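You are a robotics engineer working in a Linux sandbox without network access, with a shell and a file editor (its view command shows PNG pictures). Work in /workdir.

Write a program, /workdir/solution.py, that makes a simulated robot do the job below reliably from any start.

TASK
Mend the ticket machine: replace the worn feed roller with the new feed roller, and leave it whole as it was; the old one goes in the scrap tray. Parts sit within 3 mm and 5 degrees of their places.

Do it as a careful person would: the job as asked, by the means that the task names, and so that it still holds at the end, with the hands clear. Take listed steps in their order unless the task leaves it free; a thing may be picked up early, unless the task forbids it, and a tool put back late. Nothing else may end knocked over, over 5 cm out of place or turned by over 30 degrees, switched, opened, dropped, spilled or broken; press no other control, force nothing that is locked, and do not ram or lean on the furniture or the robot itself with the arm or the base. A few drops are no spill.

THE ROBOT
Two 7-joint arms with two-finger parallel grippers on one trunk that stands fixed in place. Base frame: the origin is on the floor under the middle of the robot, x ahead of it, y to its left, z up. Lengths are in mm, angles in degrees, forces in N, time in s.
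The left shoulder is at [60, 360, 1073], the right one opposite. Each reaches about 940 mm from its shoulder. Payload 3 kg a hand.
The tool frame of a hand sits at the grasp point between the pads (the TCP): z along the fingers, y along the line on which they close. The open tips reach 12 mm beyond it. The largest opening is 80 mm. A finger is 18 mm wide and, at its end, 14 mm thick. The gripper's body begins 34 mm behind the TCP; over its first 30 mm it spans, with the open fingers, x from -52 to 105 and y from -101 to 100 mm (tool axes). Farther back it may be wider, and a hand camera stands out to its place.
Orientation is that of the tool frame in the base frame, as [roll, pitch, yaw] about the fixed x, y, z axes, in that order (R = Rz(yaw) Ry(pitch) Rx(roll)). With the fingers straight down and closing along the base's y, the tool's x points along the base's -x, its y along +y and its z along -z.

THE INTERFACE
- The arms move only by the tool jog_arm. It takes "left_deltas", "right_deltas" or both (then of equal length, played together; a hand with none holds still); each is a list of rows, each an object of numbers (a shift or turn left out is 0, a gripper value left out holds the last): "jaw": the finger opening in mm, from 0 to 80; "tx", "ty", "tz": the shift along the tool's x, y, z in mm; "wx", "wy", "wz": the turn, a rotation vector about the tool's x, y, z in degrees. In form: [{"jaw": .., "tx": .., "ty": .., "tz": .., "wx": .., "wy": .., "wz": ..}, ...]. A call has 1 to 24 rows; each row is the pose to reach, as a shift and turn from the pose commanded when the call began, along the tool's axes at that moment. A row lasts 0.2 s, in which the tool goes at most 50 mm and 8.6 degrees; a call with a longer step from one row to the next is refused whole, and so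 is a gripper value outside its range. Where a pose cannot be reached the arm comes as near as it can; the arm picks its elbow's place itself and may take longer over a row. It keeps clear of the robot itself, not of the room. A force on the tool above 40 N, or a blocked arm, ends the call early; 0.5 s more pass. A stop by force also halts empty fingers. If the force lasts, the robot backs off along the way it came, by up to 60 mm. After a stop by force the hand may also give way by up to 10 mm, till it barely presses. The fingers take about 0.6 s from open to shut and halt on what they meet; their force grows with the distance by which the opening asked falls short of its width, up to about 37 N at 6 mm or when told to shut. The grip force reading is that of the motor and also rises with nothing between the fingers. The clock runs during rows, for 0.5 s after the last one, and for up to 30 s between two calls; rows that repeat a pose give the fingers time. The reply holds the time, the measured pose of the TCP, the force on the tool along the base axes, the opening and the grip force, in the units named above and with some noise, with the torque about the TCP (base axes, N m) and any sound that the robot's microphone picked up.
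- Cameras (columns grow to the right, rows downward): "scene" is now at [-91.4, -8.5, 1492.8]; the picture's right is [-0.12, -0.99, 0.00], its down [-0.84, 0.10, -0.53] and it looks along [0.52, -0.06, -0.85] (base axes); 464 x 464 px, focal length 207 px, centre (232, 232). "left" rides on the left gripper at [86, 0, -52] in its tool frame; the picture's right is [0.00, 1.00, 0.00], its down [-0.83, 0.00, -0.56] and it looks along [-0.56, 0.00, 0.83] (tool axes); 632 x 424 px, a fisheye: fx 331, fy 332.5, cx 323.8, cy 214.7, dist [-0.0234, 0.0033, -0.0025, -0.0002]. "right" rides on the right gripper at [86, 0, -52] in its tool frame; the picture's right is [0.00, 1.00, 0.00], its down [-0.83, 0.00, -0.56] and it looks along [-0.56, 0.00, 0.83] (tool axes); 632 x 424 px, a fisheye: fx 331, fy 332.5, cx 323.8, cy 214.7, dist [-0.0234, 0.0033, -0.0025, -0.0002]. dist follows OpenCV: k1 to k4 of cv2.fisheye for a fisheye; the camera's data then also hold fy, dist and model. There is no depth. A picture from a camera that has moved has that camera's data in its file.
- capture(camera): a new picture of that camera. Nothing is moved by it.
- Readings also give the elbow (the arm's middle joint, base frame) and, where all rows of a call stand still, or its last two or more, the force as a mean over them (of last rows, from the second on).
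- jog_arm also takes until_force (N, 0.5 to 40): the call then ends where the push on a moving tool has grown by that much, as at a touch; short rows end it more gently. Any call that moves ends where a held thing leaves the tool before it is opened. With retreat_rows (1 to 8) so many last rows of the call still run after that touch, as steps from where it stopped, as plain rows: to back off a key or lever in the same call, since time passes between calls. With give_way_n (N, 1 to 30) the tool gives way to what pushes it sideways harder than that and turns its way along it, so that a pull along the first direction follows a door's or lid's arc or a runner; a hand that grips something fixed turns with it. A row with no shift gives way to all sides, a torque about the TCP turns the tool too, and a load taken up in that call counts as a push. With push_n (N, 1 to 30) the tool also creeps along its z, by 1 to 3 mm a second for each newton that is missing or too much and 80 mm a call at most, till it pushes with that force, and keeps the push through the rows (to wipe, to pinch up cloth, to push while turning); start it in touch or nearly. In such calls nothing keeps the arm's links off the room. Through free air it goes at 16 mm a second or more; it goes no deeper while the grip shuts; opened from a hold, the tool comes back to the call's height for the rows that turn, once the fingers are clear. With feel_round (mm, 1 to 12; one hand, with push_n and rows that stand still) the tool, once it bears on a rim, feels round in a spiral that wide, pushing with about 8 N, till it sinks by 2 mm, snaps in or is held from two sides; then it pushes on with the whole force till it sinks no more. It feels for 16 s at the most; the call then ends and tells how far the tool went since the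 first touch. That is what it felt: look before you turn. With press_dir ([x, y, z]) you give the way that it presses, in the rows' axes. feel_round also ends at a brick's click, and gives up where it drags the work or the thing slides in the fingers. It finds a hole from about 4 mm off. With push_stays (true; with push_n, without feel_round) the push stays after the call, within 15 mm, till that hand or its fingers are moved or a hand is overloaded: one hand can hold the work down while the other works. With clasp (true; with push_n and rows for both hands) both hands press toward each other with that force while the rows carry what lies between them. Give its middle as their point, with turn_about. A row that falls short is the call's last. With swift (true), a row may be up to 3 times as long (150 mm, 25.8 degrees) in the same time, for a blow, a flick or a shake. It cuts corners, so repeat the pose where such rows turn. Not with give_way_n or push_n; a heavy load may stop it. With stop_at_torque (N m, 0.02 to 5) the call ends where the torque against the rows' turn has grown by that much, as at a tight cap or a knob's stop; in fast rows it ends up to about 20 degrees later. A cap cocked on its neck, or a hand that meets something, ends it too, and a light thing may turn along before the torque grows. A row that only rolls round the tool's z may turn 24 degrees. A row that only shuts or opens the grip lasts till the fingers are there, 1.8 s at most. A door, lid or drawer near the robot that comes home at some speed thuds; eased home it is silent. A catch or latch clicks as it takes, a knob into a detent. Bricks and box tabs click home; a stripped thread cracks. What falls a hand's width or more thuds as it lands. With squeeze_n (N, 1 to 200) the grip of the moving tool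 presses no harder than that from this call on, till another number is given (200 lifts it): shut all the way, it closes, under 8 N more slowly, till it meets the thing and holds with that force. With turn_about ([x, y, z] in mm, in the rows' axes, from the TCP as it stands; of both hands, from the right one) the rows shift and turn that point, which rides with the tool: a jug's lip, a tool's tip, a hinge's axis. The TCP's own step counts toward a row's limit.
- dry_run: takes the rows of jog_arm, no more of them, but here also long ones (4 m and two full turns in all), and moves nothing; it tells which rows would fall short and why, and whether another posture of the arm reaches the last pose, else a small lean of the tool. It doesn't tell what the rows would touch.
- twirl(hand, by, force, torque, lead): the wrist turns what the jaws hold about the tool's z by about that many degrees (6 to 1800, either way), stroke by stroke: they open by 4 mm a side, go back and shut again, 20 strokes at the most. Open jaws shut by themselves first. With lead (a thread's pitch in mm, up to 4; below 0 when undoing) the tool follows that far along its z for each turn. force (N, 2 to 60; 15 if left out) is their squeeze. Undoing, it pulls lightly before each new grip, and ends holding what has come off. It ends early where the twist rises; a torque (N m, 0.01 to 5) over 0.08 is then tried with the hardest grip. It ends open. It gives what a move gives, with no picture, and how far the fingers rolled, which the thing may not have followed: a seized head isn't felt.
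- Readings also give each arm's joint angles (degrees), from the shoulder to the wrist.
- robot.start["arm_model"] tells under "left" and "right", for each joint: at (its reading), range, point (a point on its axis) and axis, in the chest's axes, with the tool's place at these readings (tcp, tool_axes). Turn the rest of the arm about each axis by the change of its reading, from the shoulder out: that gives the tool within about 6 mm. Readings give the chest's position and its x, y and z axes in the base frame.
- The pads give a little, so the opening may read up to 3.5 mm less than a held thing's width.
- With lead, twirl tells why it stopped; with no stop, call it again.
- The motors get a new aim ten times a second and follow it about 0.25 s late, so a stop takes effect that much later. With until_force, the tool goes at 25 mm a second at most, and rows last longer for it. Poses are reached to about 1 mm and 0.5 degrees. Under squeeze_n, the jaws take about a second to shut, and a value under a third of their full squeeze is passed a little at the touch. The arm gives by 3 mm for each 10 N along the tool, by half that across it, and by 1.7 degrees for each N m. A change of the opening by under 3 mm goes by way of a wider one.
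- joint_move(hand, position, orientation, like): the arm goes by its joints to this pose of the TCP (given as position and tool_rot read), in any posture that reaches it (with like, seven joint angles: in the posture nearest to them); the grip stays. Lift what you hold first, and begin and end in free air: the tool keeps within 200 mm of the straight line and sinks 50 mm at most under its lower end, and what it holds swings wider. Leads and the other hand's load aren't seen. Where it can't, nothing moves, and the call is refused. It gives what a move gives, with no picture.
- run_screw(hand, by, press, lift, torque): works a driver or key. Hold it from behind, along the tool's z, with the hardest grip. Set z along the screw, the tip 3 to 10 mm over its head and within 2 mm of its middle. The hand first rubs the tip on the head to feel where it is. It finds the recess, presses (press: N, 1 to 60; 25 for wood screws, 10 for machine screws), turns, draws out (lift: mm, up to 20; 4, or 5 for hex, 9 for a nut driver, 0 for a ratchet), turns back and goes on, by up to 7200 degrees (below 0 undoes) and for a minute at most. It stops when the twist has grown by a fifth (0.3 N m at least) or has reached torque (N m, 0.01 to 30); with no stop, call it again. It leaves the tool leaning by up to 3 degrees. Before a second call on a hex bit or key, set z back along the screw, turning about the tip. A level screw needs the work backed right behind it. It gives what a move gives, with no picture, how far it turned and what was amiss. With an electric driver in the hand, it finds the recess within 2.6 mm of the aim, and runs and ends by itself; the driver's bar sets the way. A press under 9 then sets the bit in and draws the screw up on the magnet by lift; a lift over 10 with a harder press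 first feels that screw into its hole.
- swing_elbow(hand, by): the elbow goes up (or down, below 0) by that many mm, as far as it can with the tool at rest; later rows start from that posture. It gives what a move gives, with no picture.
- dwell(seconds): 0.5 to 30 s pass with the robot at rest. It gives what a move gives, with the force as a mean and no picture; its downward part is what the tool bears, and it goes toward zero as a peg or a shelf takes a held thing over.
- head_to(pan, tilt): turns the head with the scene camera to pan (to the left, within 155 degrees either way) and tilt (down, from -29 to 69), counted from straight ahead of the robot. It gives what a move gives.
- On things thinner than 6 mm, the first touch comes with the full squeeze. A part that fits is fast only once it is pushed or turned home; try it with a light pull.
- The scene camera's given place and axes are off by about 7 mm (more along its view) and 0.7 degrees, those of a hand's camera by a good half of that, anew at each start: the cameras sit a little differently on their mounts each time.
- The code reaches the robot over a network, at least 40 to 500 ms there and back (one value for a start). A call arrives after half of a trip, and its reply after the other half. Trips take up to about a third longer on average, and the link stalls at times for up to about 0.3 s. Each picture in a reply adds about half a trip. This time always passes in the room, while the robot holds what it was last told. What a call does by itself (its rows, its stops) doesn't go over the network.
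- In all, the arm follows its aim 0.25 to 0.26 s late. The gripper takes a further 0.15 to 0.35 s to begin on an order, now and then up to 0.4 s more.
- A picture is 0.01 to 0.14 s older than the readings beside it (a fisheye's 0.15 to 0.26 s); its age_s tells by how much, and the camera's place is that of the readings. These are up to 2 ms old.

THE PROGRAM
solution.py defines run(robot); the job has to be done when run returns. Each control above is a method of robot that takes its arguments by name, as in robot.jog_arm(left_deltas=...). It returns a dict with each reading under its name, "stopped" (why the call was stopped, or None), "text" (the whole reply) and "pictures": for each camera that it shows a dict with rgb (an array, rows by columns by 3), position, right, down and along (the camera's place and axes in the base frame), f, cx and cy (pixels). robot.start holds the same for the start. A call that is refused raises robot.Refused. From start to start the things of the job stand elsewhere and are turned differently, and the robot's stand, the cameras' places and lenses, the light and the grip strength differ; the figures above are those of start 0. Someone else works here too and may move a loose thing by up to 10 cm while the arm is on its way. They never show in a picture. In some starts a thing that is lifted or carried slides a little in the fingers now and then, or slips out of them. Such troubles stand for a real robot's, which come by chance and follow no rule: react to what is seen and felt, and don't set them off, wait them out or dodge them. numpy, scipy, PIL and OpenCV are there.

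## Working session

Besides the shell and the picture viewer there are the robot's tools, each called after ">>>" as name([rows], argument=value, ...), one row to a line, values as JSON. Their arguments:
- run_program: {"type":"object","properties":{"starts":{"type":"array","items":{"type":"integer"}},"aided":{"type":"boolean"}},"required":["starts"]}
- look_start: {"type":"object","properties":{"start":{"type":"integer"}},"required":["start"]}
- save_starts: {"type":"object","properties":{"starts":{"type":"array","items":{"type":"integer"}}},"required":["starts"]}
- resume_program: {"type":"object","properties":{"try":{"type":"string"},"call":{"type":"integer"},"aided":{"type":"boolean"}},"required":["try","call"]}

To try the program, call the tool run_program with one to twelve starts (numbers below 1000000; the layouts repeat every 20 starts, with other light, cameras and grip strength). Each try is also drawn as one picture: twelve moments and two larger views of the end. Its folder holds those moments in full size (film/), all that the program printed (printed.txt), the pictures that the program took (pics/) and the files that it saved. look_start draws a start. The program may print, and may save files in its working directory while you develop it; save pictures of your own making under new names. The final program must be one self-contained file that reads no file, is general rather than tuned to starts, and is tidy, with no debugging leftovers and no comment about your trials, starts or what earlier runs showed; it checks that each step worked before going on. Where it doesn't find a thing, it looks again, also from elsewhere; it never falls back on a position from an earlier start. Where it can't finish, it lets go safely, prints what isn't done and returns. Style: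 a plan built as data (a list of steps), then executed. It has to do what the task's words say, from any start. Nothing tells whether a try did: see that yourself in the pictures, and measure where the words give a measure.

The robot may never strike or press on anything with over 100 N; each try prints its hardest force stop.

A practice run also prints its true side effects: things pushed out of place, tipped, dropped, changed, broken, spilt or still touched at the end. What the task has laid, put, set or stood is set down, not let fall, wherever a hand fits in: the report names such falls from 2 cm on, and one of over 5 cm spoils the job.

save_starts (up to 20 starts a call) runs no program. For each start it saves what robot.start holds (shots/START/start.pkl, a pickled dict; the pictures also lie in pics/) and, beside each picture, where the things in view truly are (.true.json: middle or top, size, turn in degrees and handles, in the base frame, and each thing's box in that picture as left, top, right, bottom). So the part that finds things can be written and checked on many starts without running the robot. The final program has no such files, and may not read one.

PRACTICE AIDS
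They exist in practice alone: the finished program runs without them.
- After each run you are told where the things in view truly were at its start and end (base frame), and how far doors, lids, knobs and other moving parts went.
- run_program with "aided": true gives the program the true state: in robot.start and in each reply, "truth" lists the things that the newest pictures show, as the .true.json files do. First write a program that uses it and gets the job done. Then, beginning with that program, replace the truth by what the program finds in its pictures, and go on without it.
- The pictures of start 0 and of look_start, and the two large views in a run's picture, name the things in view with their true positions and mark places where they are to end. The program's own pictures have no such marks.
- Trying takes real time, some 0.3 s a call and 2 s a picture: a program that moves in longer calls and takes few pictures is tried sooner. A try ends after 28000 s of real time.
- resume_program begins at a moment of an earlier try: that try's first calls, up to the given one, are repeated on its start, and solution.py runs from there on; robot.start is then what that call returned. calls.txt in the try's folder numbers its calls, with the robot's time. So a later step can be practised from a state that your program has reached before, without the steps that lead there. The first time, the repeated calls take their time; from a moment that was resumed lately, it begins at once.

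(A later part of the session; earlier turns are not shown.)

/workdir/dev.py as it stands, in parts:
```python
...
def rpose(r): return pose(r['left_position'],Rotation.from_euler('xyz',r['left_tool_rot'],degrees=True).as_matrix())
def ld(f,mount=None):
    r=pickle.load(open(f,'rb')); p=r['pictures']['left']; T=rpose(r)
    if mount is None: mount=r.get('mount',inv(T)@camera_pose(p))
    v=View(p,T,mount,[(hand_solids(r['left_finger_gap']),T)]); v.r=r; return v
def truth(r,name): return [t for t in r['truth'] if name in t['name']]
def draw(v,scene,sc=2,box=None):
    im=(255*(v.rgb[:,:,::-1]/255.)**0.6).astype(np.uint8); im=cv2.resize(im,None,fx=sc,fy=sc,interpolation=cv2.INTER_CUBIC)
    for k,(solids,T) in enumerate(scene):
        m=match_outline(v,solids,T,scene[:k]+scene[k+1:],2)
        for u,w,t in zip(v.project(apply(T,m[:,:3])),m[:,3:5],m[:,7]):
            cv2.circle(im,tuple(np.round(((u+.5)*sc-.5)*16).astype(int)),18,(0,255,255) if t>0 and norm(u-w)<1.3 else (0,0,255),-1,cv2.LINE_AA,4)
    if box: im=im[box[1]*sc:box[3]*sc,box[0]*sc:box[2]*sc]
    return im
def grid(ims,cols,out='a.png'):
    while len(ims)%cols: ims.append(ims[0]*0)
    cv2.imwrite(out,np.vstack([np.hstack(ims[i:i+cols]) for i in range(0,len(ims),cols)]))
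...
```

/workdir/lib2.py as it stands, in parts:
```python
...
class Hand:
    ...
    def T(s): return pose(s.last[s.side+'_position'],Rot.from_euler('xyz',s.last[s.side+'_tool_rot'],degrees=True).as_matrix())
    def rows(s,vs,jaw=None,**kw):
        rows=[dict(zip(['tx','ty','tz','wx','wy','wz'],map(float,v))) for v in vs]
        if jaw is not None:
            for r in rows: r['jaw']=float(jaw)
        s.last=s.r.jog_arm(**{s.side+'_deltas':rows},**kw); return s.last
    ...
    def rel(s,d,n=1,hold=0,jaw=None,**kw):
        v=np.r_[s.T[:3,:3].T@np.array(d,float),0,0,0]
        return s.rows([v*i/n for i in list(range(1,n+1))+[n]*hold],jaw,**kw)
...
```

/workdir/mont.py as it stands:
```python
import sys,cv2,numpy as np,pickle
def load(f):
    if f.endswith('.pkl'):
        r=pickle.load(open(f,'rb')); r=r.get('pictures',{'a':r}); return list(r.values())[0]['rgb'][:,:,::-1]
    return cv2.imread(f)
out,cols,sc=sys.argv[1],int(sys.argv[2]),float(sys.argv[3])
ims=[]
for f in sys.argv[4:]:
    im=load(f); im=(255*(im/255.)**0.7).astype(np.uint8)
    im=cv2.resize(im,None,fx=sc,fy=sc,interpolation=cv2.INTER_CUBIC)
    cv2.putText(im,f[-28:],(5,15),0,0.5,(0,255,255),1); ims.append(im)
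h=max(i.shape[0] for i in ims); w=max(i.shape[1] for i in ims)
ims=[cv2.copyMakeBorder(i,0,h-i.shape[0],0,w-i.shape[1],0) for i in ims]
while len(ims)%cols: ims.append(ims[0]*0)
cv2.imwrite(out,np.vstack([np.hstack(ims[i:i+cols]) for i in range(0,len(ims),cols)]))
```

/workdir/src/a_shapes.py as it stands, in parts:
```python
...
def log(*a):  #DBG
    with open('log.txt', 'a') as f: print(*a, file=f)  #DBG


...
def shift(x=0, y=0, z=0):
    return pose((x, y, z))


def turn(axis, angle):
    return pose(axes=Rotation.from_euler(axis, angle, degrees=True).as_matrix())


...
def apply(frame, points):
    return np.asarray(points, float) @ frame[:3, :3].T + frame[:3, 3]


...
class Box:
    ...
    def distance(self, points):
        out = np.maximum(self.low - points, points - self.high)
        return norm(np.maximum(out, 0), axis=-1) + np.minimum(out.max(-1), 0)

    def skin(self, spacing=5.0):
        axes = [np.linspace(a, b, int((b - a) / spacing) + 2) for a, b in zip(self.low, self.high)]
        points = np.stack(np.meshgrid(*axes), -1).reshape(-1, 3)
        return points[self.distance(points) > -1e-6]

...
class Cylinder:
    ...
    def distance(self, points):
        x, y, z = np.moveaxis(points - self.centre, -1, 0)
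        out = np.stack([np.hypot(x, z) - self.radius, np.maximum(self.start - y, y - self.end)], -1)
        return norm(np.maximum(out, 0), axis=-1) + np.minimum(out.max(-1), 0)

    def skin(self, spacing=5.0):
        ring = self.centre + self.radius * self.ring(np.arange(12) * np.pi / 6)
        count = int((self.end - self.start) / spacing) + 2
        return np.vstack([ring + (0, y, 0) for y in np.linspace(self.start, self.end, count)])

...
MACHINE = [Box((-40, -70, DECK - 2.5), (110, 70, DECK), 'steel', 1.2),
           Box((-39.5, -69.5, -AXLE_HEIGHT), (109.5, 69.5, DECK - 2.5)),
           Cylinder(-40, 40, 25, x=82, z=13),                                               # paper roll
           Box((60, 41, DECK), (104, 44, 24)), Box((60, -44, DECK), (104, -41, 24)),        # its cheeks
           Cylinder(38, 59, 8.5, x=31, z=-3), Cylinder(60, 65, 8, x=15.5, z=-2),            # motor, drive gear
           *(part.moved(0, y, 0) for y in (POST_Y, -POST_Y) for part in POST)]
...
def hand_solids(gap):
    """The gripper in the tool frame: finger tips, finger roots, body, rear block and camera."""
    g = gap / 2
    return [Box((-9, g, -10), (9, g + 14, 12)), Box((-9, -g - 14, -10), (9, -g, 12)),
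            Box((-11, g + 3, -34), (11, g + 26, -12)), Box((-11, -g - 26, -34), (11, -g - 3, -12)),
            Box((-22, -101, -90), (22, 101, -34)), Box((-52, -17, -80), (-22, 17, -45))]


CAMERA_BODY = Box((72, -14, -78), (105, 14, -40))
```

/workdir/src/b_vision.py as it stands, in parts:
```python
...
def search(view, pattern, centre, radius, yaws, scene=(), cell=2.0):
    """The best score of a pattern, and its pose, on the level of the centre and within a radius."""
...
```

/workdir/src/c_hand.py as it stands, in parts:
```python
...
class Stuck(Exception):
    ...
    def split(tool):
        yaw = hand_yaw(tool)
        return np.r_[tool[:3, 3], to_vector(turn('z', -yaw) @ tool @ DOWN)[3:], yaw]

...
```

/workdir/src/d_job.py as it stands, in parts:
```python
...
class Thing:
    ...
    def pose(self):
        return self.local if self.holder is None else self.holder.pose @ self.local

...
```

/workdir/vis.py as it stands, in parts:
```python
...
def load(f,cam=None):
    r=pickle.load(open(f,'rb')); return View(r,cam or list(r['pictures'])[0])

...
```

```bash
cd /workdir; sh(){ awk "/view $2\$/,/view $3\$/" runs/$1/log.txt | tr -s ' ' | sed 's/(left hand): the force on the tool changed.*asked/touch/; s/; the commanded pose is now the measured one//' | cut -c1-190; }; echo 9; sh 011_start9 7 8; echo 12; sh 011_start12 16 18; echo 13; sh 011_start13 7 9;  sh 011_start13 11 13; grep "  down" runs/011_start19/log.txt
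python mont.py a.png 4 0.62 runs/011_start9/v08.pkl runs/011_start9/v22.pkl runs/011_start12/v17.pkl runs/011_start13/v08.pkl runs/011_start13/v12.pkl runs/011_start13/v22.pkl runs/011_start19/v27.pkl runs/011_start17/v25.pkl
```

```text
9
 view 7
 measure 0.92 change [ 0.01 -0.15 0.06 -0.04 -0. 0.22] gear side [461.9 86.6 870.3] yaw -5.0 TRUE off [-0.1 -0.4 0.3] yaw -95.0 tilt 0
 free place [409.49 338.07 780.56] 65.575195 253.55046
 roomiest 5.0 3.1
 jog 17 None {} t 40.7 at [410.4 339.8 821.2] -95.6 err [ 0.15 0.66 -0.37 0.11 -0.08 0.2 ] F [0.2, -0.6, -0.1] gap 0.1 
 view 8
12
 view 16
 measure 0.62 change [-0.16 1.26 0.79 0.97 0. -0.1 ] worn roller [443.7 228.4 819. ] yaw 89.9 TRUE off [-0.3 0.4 2. ] yaw -93.0 tilt 91
 jog 6 None {'until_force': 3} t 104.3 at [450.1 227.3 801.9] -0.1 err [-0.14 0.39 0.1 -0.1 0.22 0.12] F [1.1, 1.1, -0.9] gap 16.1 
 jog 11 None {'until_force': 2} t 106.6 at [449.9 226.5 798.4] -0.0 err [ 0.12 -0.41 -3.4 -0.1 -0.08 0.02] F [-0.5, -0.9, 0.6] gap 16.1 stopped in row 8 touch; the commanded pose now lies on
 down 5.196828083742025 16.1
 jog 4 25 {} t 108.2 at [449.9 226.5 798.4] -0.0 err [ 0. 0. 0. -0. 0. -0.] F [0.1, -0.2, -0.5] gap 24.8 
 jog 4 None {} t 109.7 at [449. 227. 833.7] -0.0 err [ 0.9 0.5 -0.28 -0. 0. -0. ] F [0.2, 0.9, -0.7] gap 24.8 
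fit_in ['new']
 roomiest 2.6 3.6
 jog 8 50 {} t 113.3 at [409.1 154.4 844.4] 0.0 err [ 0.13 -0.11 0.57 0.1 0.16 -0.2 ] F [0.6, -0.5, 0.3] gap 49.8 
 view 17
 measure 0.82 change [0.29 0.56 0. 0. 0. 0.11] new roller [411.7 153.9 800. ] yaw 89.9 TRUE off [-0.3 -0.1 1. ] yaw -90.0 tilt 90
 roomiest 2.6 3.6
 jog 2 25 {} t 115.7 at [409.7 155.2 837.5] 0.0 err [ -1.02 -1.91 -10.39 0.3 0.18 -0.09] F [-0.3, 0.0, 0.1] gap 49.5 stopped in row 2 (left hand): the force on the tool passed its limit at 4
 jog 8 None {'until_force': 6} t 116.8 at [410. 154.7 837. ] 0.0 err [ -1.32 -6.87 -31.32 0.4 0.18 -0.09] F [1.0, -1.3, 0.7] gap 49.7 stopped in row 2 touch; the commanded pose now lies on t
 jog 4 0 {} t 118.9 at [410. 154.6 836.8] 0.0 err [-0. -0.05 0.22 -0. 0. -0. ] F [-0.4, 0.4, -0.5] gap 0.0 
 in hand [ 7.16 -6.8 -31.03 -0.19 -12.4 -0.07]
 view 18
13
 view 7
 measure 0.98 change [ 0. -0.15 0.01 2.32 0. 0.32] gear side [512.1 39. 871. ] yaw 1.4 TRUE off [ 0.1 0. -0. ] yaw -89.0 tilt 0
 free place [425.29 -10.95 780.46] 44.0 224.0
 roomiest -6.0 -6.0
 jog 9 None {} t 42.6 at [424.4 -10.2 820.2] -88.9 err [ 0.89 -0.68 0.66 0.2 -0.04 0.2 ] F [-0.1, 0.1, -0.4] gap 32.4 
 view 8
 measure 1.0 change [ 0. 0.21 0.03 -0.83 -0. -0.08] gear side [424.6 -9.9 814.8] yaw 1.1 TRUE off [-0.4 0.1 -0.2] yaw -89.0 tilt 3
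 jog 6 None {'until_force': 3} t 44.9 at [424.9 -11.1 805. ] -88.8 err [-0.28 -0.18 -5.09 0.1 -0.04 0.1 ] F [-0.3, 0.1, 0.2] gap 32.4 stopped in row 6 touch; the commanded pose now lies on t
 jog 19 None {'until_force': 2} t 46.5 at [425.4 -10.7 804.7] -88.9 err [ -0.19 0.35 -11.8 0. -0.04 0.2 ] F [0.0, -0.5, 2.0] gap 32.4 stopped in row 5 touch; the commanded pose now lies on t
 down 8.820782399664836 32.4
 jog 4 50 {} t 48.5 at [425.4 -10.7 804.7] -88.9 err [ 0. 0. 0. 0. -0. 0.] F [0.3, 1.0, 0.0] gap 49.3 
 jog 4 None {} t 50.0 at [424.6 -11.2 839.6] -88.9 err [-0.48 -0.81 0.12 -0. 0.1 0. ] F [-0.1, -0.1, 0.3] gap 49.3 
park ['far side']
 roomiest 5.0 11.6
 jog 9 75 {} t 52.9 at [514.3 -60.3 891.4] -88.7 err [ 0.14 0.01 0.56 0.1 -0.1 -0.14] F [0.0, 0.0, -0.2] gap 74.7 
 view 9
 view 11
 measure 1.0 change [ 0. 0.07 0.03 -0.1 0. -0.11] far side [514.6 -60.1 871. ] yaw 1.5 TRUE off [-0.4 -0.1 -0. ] yaw -89.0 tilt 0
 free place [425.23 -10.71 780.46] 44.0 224.0
 roomiest -5.7 -5.7
 jog 9 None {} t 64.6 at [426.5 -9.6 820.7] -88.2 err [ 0.93 0.66 -0.23 -0.1 0.23 -0. ] F [-0.4, 0.5, 0.9] gap 32.6 
 view 12
 measure 1.0 change [ 0.49 0.57 -1.13 0.23 -0. 0.22] far side [426.4 -9.1 814.6] yaw 1.7 TRUE off [0.4 0.9 0.6] yaw -88.0 tilt 0
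 jog 6 None {'until_force': 3} t 66.4 at [426.1 -10.9 812.9] -88.2 err [ -0.43 0.18 -13.42 -0. 0.23 -0. ] F [-0.8, 0.0, 0.5] gap 32.6 stopped in row 4 touch; the commanded pose now lies on t
 jog 20 None {'until_force': 2} t 67.7 at [426.2 -10.7 812.9] -88.2 err [ -0.1 0.21 -13.62 -0. 0.15 -0. ] F [0.0, 0.0, -0.1] gap 32.6 stopped in row 3 touch; the commanded pose now lies on t
 down 16.29203927362721 32.6
 jog 4 50 {} t 69.5 at [426.2 -10.8 812.8] -88.2 err [-0.1 -0. 0.1 0. -0. -0. ] F [0.4, -0.2, 0.2] gap 49.4 
 jog 4 None {} t 71.0 at [425.3 -10.3 847.9] -88.2 err [ 0.48 -0.89 -0.05 0. 0. -0. ] F [0.5, 0.0, 0.0] gap 49.4 
scrap ['worn']
 roomiest 2.5 2.6
 jog 8 50 {} t 74.3 at [513.5 -10.7 876.4] -88.5 err [ 0. 0.53 0.08 0. -0. 0.04] F [0.7, -0.2, 0.2] gap 49.4 
 view 13
  down 0.7198758028513339 32.3
  down -0.13690699749520263 32.3
  down 7.402613332401279 15.8
```

View /workdir/a.png

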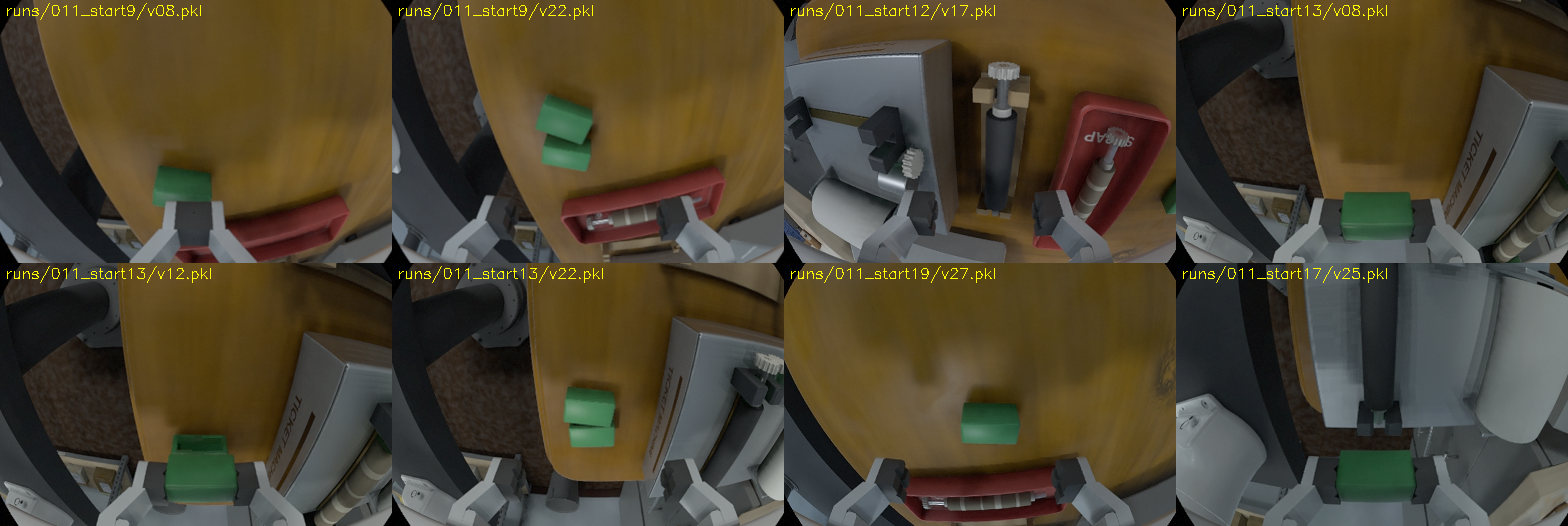

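```bash
cd /workdir; python - <<'E'
from dev import *
v=ld('runs/011_start12/v18.pkl'); r=v.r; T=rpose(r); print(T.round(3), r['left_joint angles'], r['left_elbow'])
t=truth(r,'ticket machine')[0]; M=pose(t['centre'][:2]+[831])@turn('z',t['yaw']+90)@shift(-35)
for i,h in enumerate(hand_solids(49.5)+[CAMERA_BODY]):
    P=apply(inv(M)@T,h.skin(2)); print(i,[round(s.distance(P).min(),1) for s in MACHINE])
print([ (t['name'],t.get('centre')) for t in r['truth']])
E
grep -n "40 N" -B1 -A1 runs/011_start12/calls.txt | head; grep -A1 "view 17" runs/011_start12/log.txt >/dev/null; ls runs/011_start12/film; python mont.py a.png 2 1.0 runs/011_start12/v17.pkl runs/011_start12/v18.pkl
```

```text
[[ -1.    -0.    -0.   410.  ]
 [  0.     0.98  -0.21 154.6 ]
 [  0.    -0.21  -0.98 836.8 ]
 [  0.     0.     0.     1.  ]] [27.5, 5.7, 5.4, 155.8, 40.5, 15.4, -6.0] [155.2, 301.0, 1379.2]
0 [np.float64(56.7), np.float64(57.2), np.float64(91.5), np.float64(86.8), np.float64(170.1), np.float64(67.9), np.float64(61.7), np.float64(75.4), np.float64(72.5), np.float64(73.6), np.float64(172.7), np.float64(171.4), np.float64(171.9)]
1 [np.float64(12.0), np.float64(14.5), np.float64(32.6), np.float64(30.8), np.float64(108.6), np.float64(5.9), np.float64(-0.3), np.float64(25.5), np.float64(12.5), np.float64(19.6), np.float64(111.8), np.float64(109.6), np.float64(110.6)]
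2 [np.float64(68.5), np.float64(69.8), np.float64(97.5), np.float64(94.2), np.float64(177.9), np.float64(76.4), np.float64(69.9), np.float64(82.6), np.float64(80.4), np.float64(82.5), np.float64(180.4), np.float64(179.4), np.float64(180.3)]
3 [np.float64(36.0), np.float64(38.5), np.float64(27.2), np.float64(25.3), np.float64(101.9), np.float64(22.3), np.float64(20.5), np.float64(28.2), np.float64(18.8), np.float64(34.5), np.float64(106.5), np.float64(104.4), np.float64(108.4)]
4 [np.float64(57.9), np.float64(60.5), np.float64(26.5), np.float64(30.7), np.float64(67.2), np.float64(44.3), np.float64(42.4), np.float64(41.4), np.float64(40.0), np.float64(53.6), np.float64(77.6), np.float64(76.6), np.float64(86.4)]
5 [np.float64(70.7), np.float64(73.1), np.float64(62.2), np.float64(62.8), np.float64(143.5), np.float64(64.8), np.float64(66.5), np.float64(81.7), np.float64(72.0), np.float64(85.3), np.float64(159.3), np.float64(154.6), np.float64(161.2)]
6 [np.float64(65.5), np.float64(68.0), np.float64(120.8), np.float64(119.8), np.float64(175.3), np.float64(91.2), np.float64(77.3), np.float64(65.4), np.float64(74.7), np.float64(78.3), np.float64(150.6), np.float64(154.9), np.float64(156.7)]
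[('ticket machine', [414.0, 49.0, 824.0]), ('new feed roller', [412.0, 154.0, 799.0]), ('bearing clip', [359.0, 327.0, 790.0]), ('bearing clip', [443.0, 331.0, 790.0]), ('worn feed roller', [444.0, 226.0, 793.0]), ('kiosk scrap', None), ('scrap tray', [445.0, 227.0, 791.0]), ('parcel scale tare button', [576.0, 0.0, 844.0]), ('parcel scale', [695.0, 60.0, 970.0]), ('marker pen', [600.0, -520.0, 879.0]), ('ink pad', [680.0, -350.0, 878.0]), ('calculator', [720.0, -620.0, 880.0]), ('rubber stamp', [660.0, -210.0, 909.0])]
00_0s.png
01_15s.png
02_36s.png
03_50s.png
04_64s.png
05_78s.png
06_102s.png
07_116s.png
08_136s.png
09_155s.png
10_185s.png
11_197s.png
```

View /workdir/a.png

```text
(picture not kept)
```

```bash
cd /workdir; for d in runs/010_* runs/011_*; do echo -n "${d:5} "; python - $d <<'E'
import sys,re
out=[]
for l in open(sys.argv[1]+'/log.txt'):
    if l[0]!=' ': out.append('|')
    elif l.startswith('   jog'):
        m=re.search(r' ((?:pop|snap|thud|click|clack|clatter)[a-z, ]*)$',l.rstrip())
        if m: out.append(m.group(1)+('(f)' if 'feel' in l[:60] else '(u)' if 'until' in l[:40] else '(g)' if l.split()[2]=='0' else '(o)' if l.split()[2] in('50','25') else ''))
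print(''.join(out))
E
done; awk "/view 14\$/,/view 17\$/" runs/011_start19/log.txt | grep measure | tr -s ' '| cut -c1-150; grep -h "feel_round" runs/011_start11/log.txt | cut -d']' -f4- | cut -c1-330
python - <<'E'
from dev import *
ims=[]
for f in ['011_start19/v15','011_start19/v16','011_start17/v25']:
    v=ld(f'runs/{f}.pkl'); ims.append(draw(v,[],1))
grid(ims,3)
E
```

```text
010_start1 ||pop|pop|||snap(f)|snap(f)|
010_start2 ||pop(g)|pop(g)|||snap(f)|snap(f)|
010_start3 ||pop|pop(g)|||||
010_start4 ||pop|pop(g)|||snap(f)|snap(f)|
010_start5 ||pop|pop(g)|||snap(f)|snap(f)|
010_start6 ||pop(g)|pop|||snap(f)|snap(f)|
010_start7 ||pop(g)|pop(g)||||snap(f)|
010_start8 ||pop|pop||||snap(f)|
011_start10 ||pop|pop(g)|||snap(f)|snap(f)|
011_start11 ||pop(g)|pop||||snap(f)|
011_start12 ||pop|pop(g)||||snap(u)|
011_start13 ||pop|pop(g)|||||
011_start14 ||pop(g)|pop|||snap(f)|snap(f)|
011_start15 ||pop(g)|pop(g)|||snap(f)|snap(f)|
011_start16 ||pop|pop(g)|||snap(f)|snap(f)|
011_start17 ||pop|pop(g)|||snap(f)|snap(f)|
011_start18 ||pop|pop(g)|||snap(f)|snap(f)|
011_start19 ||pop|pop|||snap(f)|snap(f)|
011_start9 ||pop(g)|pop(g)|||||
 measure 0.59 change [ 0.08 -0.27 1.63 -2.31 -0. -0.27] worn roller [ 404.7 -105.3 832.7] yaw -12.1 TRUE off [-0.3 -0.3 1.7] yaw -12.0 tilt 90
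 measure 0.58 change [ 0.08 -0.01 -0.15 0.16 0. 0.09] worn roller [ 404.4 -104.7 857.6] yaw -12.1 TRUE off [ 0.4 -0.7 1.6] yaw -12.0 tilt 90
 measure 0.61 change [ 0.02 1.04 0.52 0.97 -0. -0.18] worn roller [423.7 93.5 817.9] yaw 87.8 TRUE off [-0.3 0.5 1.9] yaw 97.0 tilt 92
 gap 32.9 stopped in row 5 (left hand): it sank and bears again, or is held from two sides; the commanded pose is now the measured one snap
```

View /workdir/a.png

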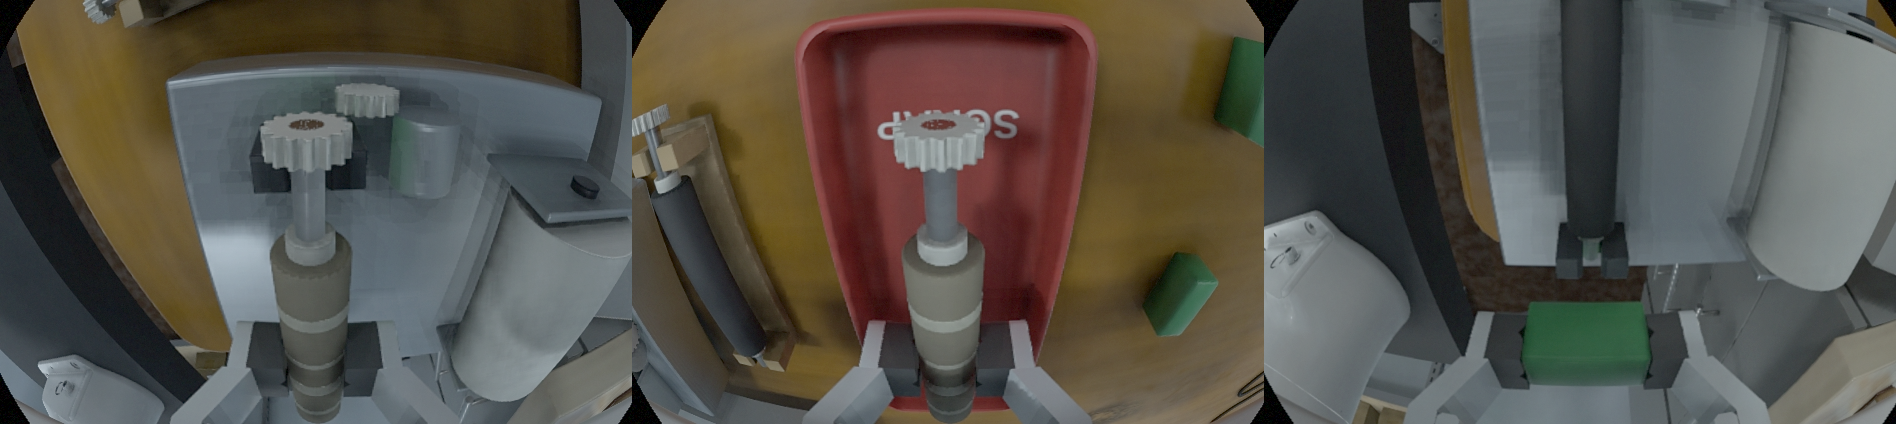

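```bash
cd /workdir; for s in 010_start3 010_start7 011_start11 011_start12; do echo $s; grep -A14 "fit_in \['far side'\]" runs/$s/log.txt >/dev/null; awk "/fit_in \['far/,0" runs/$s/log.txt | grep -A2 "until_force': 4\|after touch" | grep -v "^--" | tr -s ' ' | sed 's/(left hand): the force on the tool changed.*asked/touch/; s/; the commanded pose is now the measured one//; s/; the commanded pose now lies on[a-z ]*//; s/err \[[^]]*\]//' | cut -c1-230; done; python - <<'E'
import pickle
r=pickle.load(open('/workdir/runs/010_start3/v26.pkl','rb')); print({k:v for k,v in r.items() if k not in('pictures','truth','text','mount')}); print([t for t in r['truth'] if 'clip' in t['name'] or 'roller' in t['name']])
E
```

```text
010_start3
 jog 6 None {'until_force': 4} t 156.7 at [ 345.8 -116.7 857.4] -86.0  F [-0.2, 0.8, -0.4] gap 32.3 stopped in row 4 touch's line, as far along as the tool got 
 after touch [-0.57 0.47 5.63 -0.04 -0.2 0.12]
 jog 5 None {'push_n': 8, 'feel_round': 3} t 160.7 at [ 345.7 -117.8 851.7] -86.3  F [0.2, -0.4, -0.9] gap 32.3 stopped in row 5 (left hand): it sank and bears again, or is held from two sides 
 after feel [-0.73 -0.56 -0.06 0.66 -0.2 -0.18]
 jog 6 None {'until_force': 4} t 187.4 at [340.6 -15.4 857.5] -85.2  F [-0.1, -0.7, 0.3] gap 32.6 stopped in row 4 touch's line, as far along as the tool got 
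 after touch [ 0.78 0.77 5.56 -0.1 -0. 0.25]
 jog 5 None {'push_n': 8, 'feel_round': 3} t 191.6 at [338.6 -17. 851.3] -85.3  F [-0.6, -0.5, 0.6] gap 32.6 stopped in row 5 (left hand): it sank and bears again, or is held from two sides 
 after feel [-1.33 -0.7 -0.64 -0.11 0.1 0.14]
010_start7
 jog 6 None {'until_force': 4} t 192.3 at [ 430.7 -222.9 858.2] -94.6  F [-0.1, 0.7, 1.2] gap 32.8 stopped in row 4 touch's line, as far along as the tool got 
 after touch [ 0.67 1.22 6.55 -0.09 -0.07 0.12]
 jog 5 None {'push_n': 8, 'feel_round': 3} t 196.6 at [ 429.3 -223.5 852.2] -94.6  F [0.9, 0.8, 2.4] gap 32.8 stopped in row 5 (left hand): it sank and bears again, or is held from two sides 
 after feel [-0.68 0.53 0.55 0.01 -0.07 0.12]
 jog 6 None {'until_force': 4} t 225.1 at [ 437.9 -125.1 857.6] -94.8  F [-0.2, 0.2, 0.9] gap 32.8 stopped in row 4 touch's line, as far along as the tool got 
 after touch [ 0.52 -0.44 5.28 0.24 0. -0.01]
 jog 5 None {'push_n': 8, 'feel_round': 3} t 231.2 at [ 436.3 -126. 852. ] -94.6  F [0.4, -0.5, 0.1] gap 32.8 stopped in row 5 (left hand): it sank and bears again, or is held from two sides snap
 after feel [-0.99 -1.41 -0.33 0.74 -0.1 0.19]
011_start11
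 jog 6 None {'until_force': 4} t 156.0 at [416.6 -53.1 852.7] -97.9  F [-0.3, 0.5, -0.4] gap 32.5 stopped in row 6 touch's line, as far along as the tool got 
 after touch [ 0.26 -0.65 1.24 -0.16 -0.19 -0.06]
 jog 4 50 {} t 157.6 at [416.6 -53.1 852.6] -97.9  F [-0.5, -0.2, 0.2] gap 49.7 
 jog 4 None {} t 159.0 at [416.6 -52.7 887.3] -97.9  F [-0.3, 0.4, -0.5] gap 49.7 
 jog 6 None {'until_force': 4} t 181.9 at [430. 47.4 857.4] -98.6  F [0.7, 0.5, 1.2] gap 32.9 stopped in row 4 touch's line, as far along as the tool got 
 after touch [ 0.61 0.56 5.21 0.07 0.1 -0.16]
 jog 5 None {'push_n': 8, 'feel_round': 3} t 187.1 at [429.5 45.5 851.9] -98.4  F [-0.4, 0.8, 1.0] gap 32.9 stopped in row 5 (left hand): it sank and bears again, or is held from two sides snap
 after feel [ 0.36 -1.3 -0.3 0.97 0.19 0.04]
011_start12
 jog 6 None {'until_force': 4} t 160.4 at [377.2 1.2 853.2] -92.5  F [0.5, -0.1, 1.0] gap 32.6 stopped in row 6 touch's line, as far along as the tool got 
 after touch [-0.22 -0.59 1.12 0.25 -0.21 -0.25]
 jog 4 50 {} t 162.3 at [377.2 1.2 853.4] -92.5  F [0.4, -0.6, -0.5] gap 49.4 
 jog 4 None {} t 163.8 at [376.7 1.7 887.2] -92.5  F [-1.1, -0.9, 0.6] gap 49.4 
 jog 6 None {'until_force': 4} t 187.1 at [381. 100.9 852.3] -92.8  F [-1.7, -0.4, -0.7] gap 32.8 stopped in row 6 touch's line, as far along as the tool got snap
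 after touch [-0.25 0.33 -0.01 0.15 0. -0.08]
 jog 4 50 {} t 188.8 at [381.2 100.7 852.8] -92.8  F [-0.6, 0.2, -0.3] gap 49.9 
 jog 4 None {} t 190.3 at [381.1 100.8 888.1] -92.8  F [0.0, -0.5, -0.4] gap 49.9 
{'stopped': None, 'time': 163.9, 'left_position': [344.7, -117.7, 886.0], 'left_tool_rot': [179.8, 0.0, 93.6], 'left_force': [0.4, -0.2, 0.3], 'left_torque': [0.01, -0.02, 0.0], 'left_finger_gap': 49.7, 'left_grip_force': 0.1, 'left_joint angles': [124.9, 42.7, -68.4, 122.4, 52.1, 52.6, -61.1], 'left_elbow': [-10.3, 120.7, 1287.4], 'right_position': [400.4, -520.2, 1150.3], 'right_tool_rot': [180.0, 0.0, 180.0], 'right_force': [0.4, -1.4, -0.3], 'right_torque': [0.01, -0.03, -0.01], 'right_finger_gap': 79.8, 'right_grip_force': 0.0, 'right_joint angles': [-8.3, -34.3, -13.8, 138.8, -8.0, 74.8, -17.7], 'right_elbow': [-53.5, -362.3, 1379.2], "left joints allow a turn about the tool's z of": [170.0, -190.0], 'chest position': [-0.0, 0.1, 1073.0], 'chest axes': [[1.0, 0.0, 0.0], [0.0, 1.0, 0.0], [0.0, 0.0, 1.0]], 'head pan, tilt': [-4.9, 52.6], 'taken': ''}
[{'name': 'new feed roller', 'centre': [342.0, -62.0, 831.0], 'size': [17.0, 17.0, 120.0], 'yaw': -176.0, 'tilt': 90, 'foot_top_z': [822.0, 840.0]}, {'name': 'bearing clip', 'centre': [406.0, 253.0, 790.0], 'size': [17.0, 33.0, 20.0], 'yaw': -86.0, 'tilt': 0, 'foot_top_z': [780.0, 800.0]}, {'name': 'bearing clip', 'centre': [346.0, -117.0, 846.0], 'size': [17.0, 33.0, 20.0], 'yaw': -86.0, 'tilt': 0, 'foot_top_z': [836.0, 856.0]}, {'name': 'worn feed roller', 'centre': [345.0, 161.0, 793.0], 'size': [17.0, 17.0, 120.0], 'yaw': 79.0, 'tilt': 90, 'foot_top_z': [782.0, 803.0]}]
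```

```bash
cd /workdir; grep -n " 160\.\| 191\." runs/010_start3/calls.txt; grep " 231\." runs/010_start7/calls.txt; grep " 156\." runs/011_start11/calls.txt; cat > e8.py <<'E'
def run(robot):
    L=Hand(robot,'left'); T0=L.T; out=open('log.txt','w')
    def rep(tag):
        l=L.last; print(tag,(L.T[:3,3]-T0[:3,3]).round(1),l.get('left_mean force',l['left_force']),l.get('heard',''),(l['stopped'] or '')[30:70],file=out,flush=True)
    print(robot.start['text'][-300:],file=out)
    for rnd in range(2):
        for k in range(8):
            L.rel([0,0,0.5],1,3); rep('up')
        L.rows([np.zeros(6)]*8,push_n=(6,12)[rnd]); rep('push')
        L.rows([np.zeros(6)]*3); rep('still')
    for k in range(8):
        L.rel([0,0,0.5],1,3); rep('up')
E
cat lib2.py e8.py > solution.py
```

```text
81:81 160.7 s jog_arm
98:98 191.6 s jog_arm
98 231.2 s jog_arm
84 156.0 s jog_arm
```

>>> resume_program(try="runs/010_start3", call=81)

```text
start 3: the program ran to its end; ended at 199 s after 28 calls; force stops 0; side effects: kiosk clip1 is still touched; picture: runs/012_start3/film.png
truly, at the start (base frame, mm): ticket machine middle [377.0, -65.0, 824.0], turned -86.0 degrees; new feed roller middle [362.0, 54.0, 799.0], turned -90.0 degrees; bearing clip middle [339.0, -18.0, 846.0], turned -86.0 degrees; bearing clip middle [346.0, -117.0, 846.0], turned -86.0 degrees; worn feed roller middle [341.0, -63.0, 831.0], turned 4.0 degrees; kiosk scrap top [346.0, 162.0, 784.0], turned -101.0 degrees; rubber stamp middle [610.0, -310.0, 909.0], turned -80.0 degrees; ink pad middle [630.0, -450.0, 878.0], turned -90.0 degrees; parcel scale tare button middle [526.0, -100.0, 844.0], slid to -0.0 (shut 0.0, open 2.0); parcel scale middle [645.0, -40.0, 970.0],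 turned -90.0 degrees; stapler arm middle [870.0, -371.0, 911.0], turned to -0.0 degrees (shut 0.0, open 9.0); stapler middle [870.0, -370.0, 886.0], turned -75.0 degrees; marker pen middle [550.0, -620.0, 879.0], turned -20.0 degrees; scrap tray middle [346.0, 162.0, 791.0], turned -101.0 degrees
truly, at the end (base frame, mm): ticket machine middle [377.0, -65.0, 824.0], turned -86.0 degrees; new feed roller middle [342.0, -63.0, 831.0], turned 4.0 degrees; bearing clip middle [406.0, 253.0, 790.0], turned -86.0 degrees; bearing clip middle [345.0, -117.0, 846.0], turned -86.0 degrees; worn feed roller middle [347.0, 161.0, 793.0], turned 79.0 degrees; kiosk scrap top [346.0, 162.0, 784.0], turned -101.0 degrees; parcel scale tare button middle [526.0, -100.0, 844.0], slid to -0.0 (shut 0.0, open 2.0); scrap tray middle [346.0, 162.0, 791.0], turned -101.0 degrees; marker pen middle [550.0, -620.0, 879.0], turned -20.0 degrees; parcel scale middle [645.0, -40.0, 970.0], turned -90.0 degrees; rubber stamp middle [610.0, -310.0, 909.0], turned -80.0 degrees; ink pad middle [630.0, -450.0, 878.0], turned -90.0 degrees; calculator middle [670.0, -720.0, 880.0], turned -98.0 degrees
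truly, parts that move: parcel scale tare button slides from 0 (shut) to 2 (open) mm: -0 at the start, -0 to -0 on the way, -0 at the end; stapler arm turns from 0 (shut) to 9 (open) degrees: -0 at the start, -0 to -0 on the way, -0 at the end
```

```bash
cd /workdir; d=$(ls -d runs/* | tail -1); echo $d; cat $d/log.txt | tr -s ' '
```

```text
runs/012_start3
 touch: [-0.2, -1.5, -5.6]
chest position: [-0.0, -0.0, 1073.0]
chest axes: [[1.0, 0.0, 0.0], [0.0, 1.0, 0.0001], [0.0, -0.0001, 1.0]]
head pan, tilt: [-4.9, 52.6]
heard: snap
stopped in row 5 (left hand): it sank and bears again, or is held from two sides; the commanded pose is now the measured one
up [0. 0. 0.] [0.43, -0.79, 0.38] 
up [0. 0. 0.] [0.65, -1.09, 0.11] 
up [0. 0. 0.] [0.41, -1.13, -2.8] 
up [0. 0. 0.] [-0.01, -0.34, -3.11] 
up [ 0.1 -0.1 1.9] [0.27, 0.16, -0.09] pop 
up [ 0.1 -0.1 1.9] [-0.14, 0.08, -0.2] 
up [0.1 0.1 2.9] [0.05, -0.04, 0.04] 
up [0.1 0.1 2.9] [0.02, -0.15, -0.16] 
push [-0.1 0.1 0.2] [-0.81, 0.81, 4.66] snap 
still [-0.1 0.1 0.2] [-0.96, 0.84, 5.47] 
up [-0.1 0.1 0.2] [-0.97, 1.0, 5.73] 
up [-0.1 0.1 0.2] [-0.27, 0.41, 3.02] 
up [-0.1 0.1 0.2] [0.58, -2.89, 2.1] 
up [-0.1 0.1 0.2] [1.19, -3.32, 0.09] 
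up [-0.2 0.3 0.8] [0.08, 0.15, 0.55] pop 
up [-0.2 0.3 0.8] [-0.31, -0.18, 1.6] 
up [-0.2 0.3 1. ] [-0.28, -0.12, 0.76] 
up [-0.1 0.4 1.7] [-0.19, -0.07, -0.22] 
push [-0.3 0. 0. ] [-2.27, 2.15, 10.9] snap 
still [-0.3 0. 0. ] [-2.25, 2.16, 10.73] 
up [-0.3 0. 0. ] [-2.16, 2.22, 10.4] 
up [-0.4 0.1 0. ] [-1.1, -0.86, 7.29] 
up [-0.3 0. 0. ] [-1.41, 0.8, 7.85] 
up [-0.3 0. 0. ] [-1.1, 0.9, 5.55] 
up [-0.3 0. 0. ] [-0.94, 1.06, 5.3] 
up [-0.3 0. 0. ] [-2.77, 1.5, 3.42] 
up [-0.3 0. 0. ] [-2.8, 1.21, 3.48] 
up [-0.3 0. 0. ] [-0.13, 0.09, 0.19] 
```

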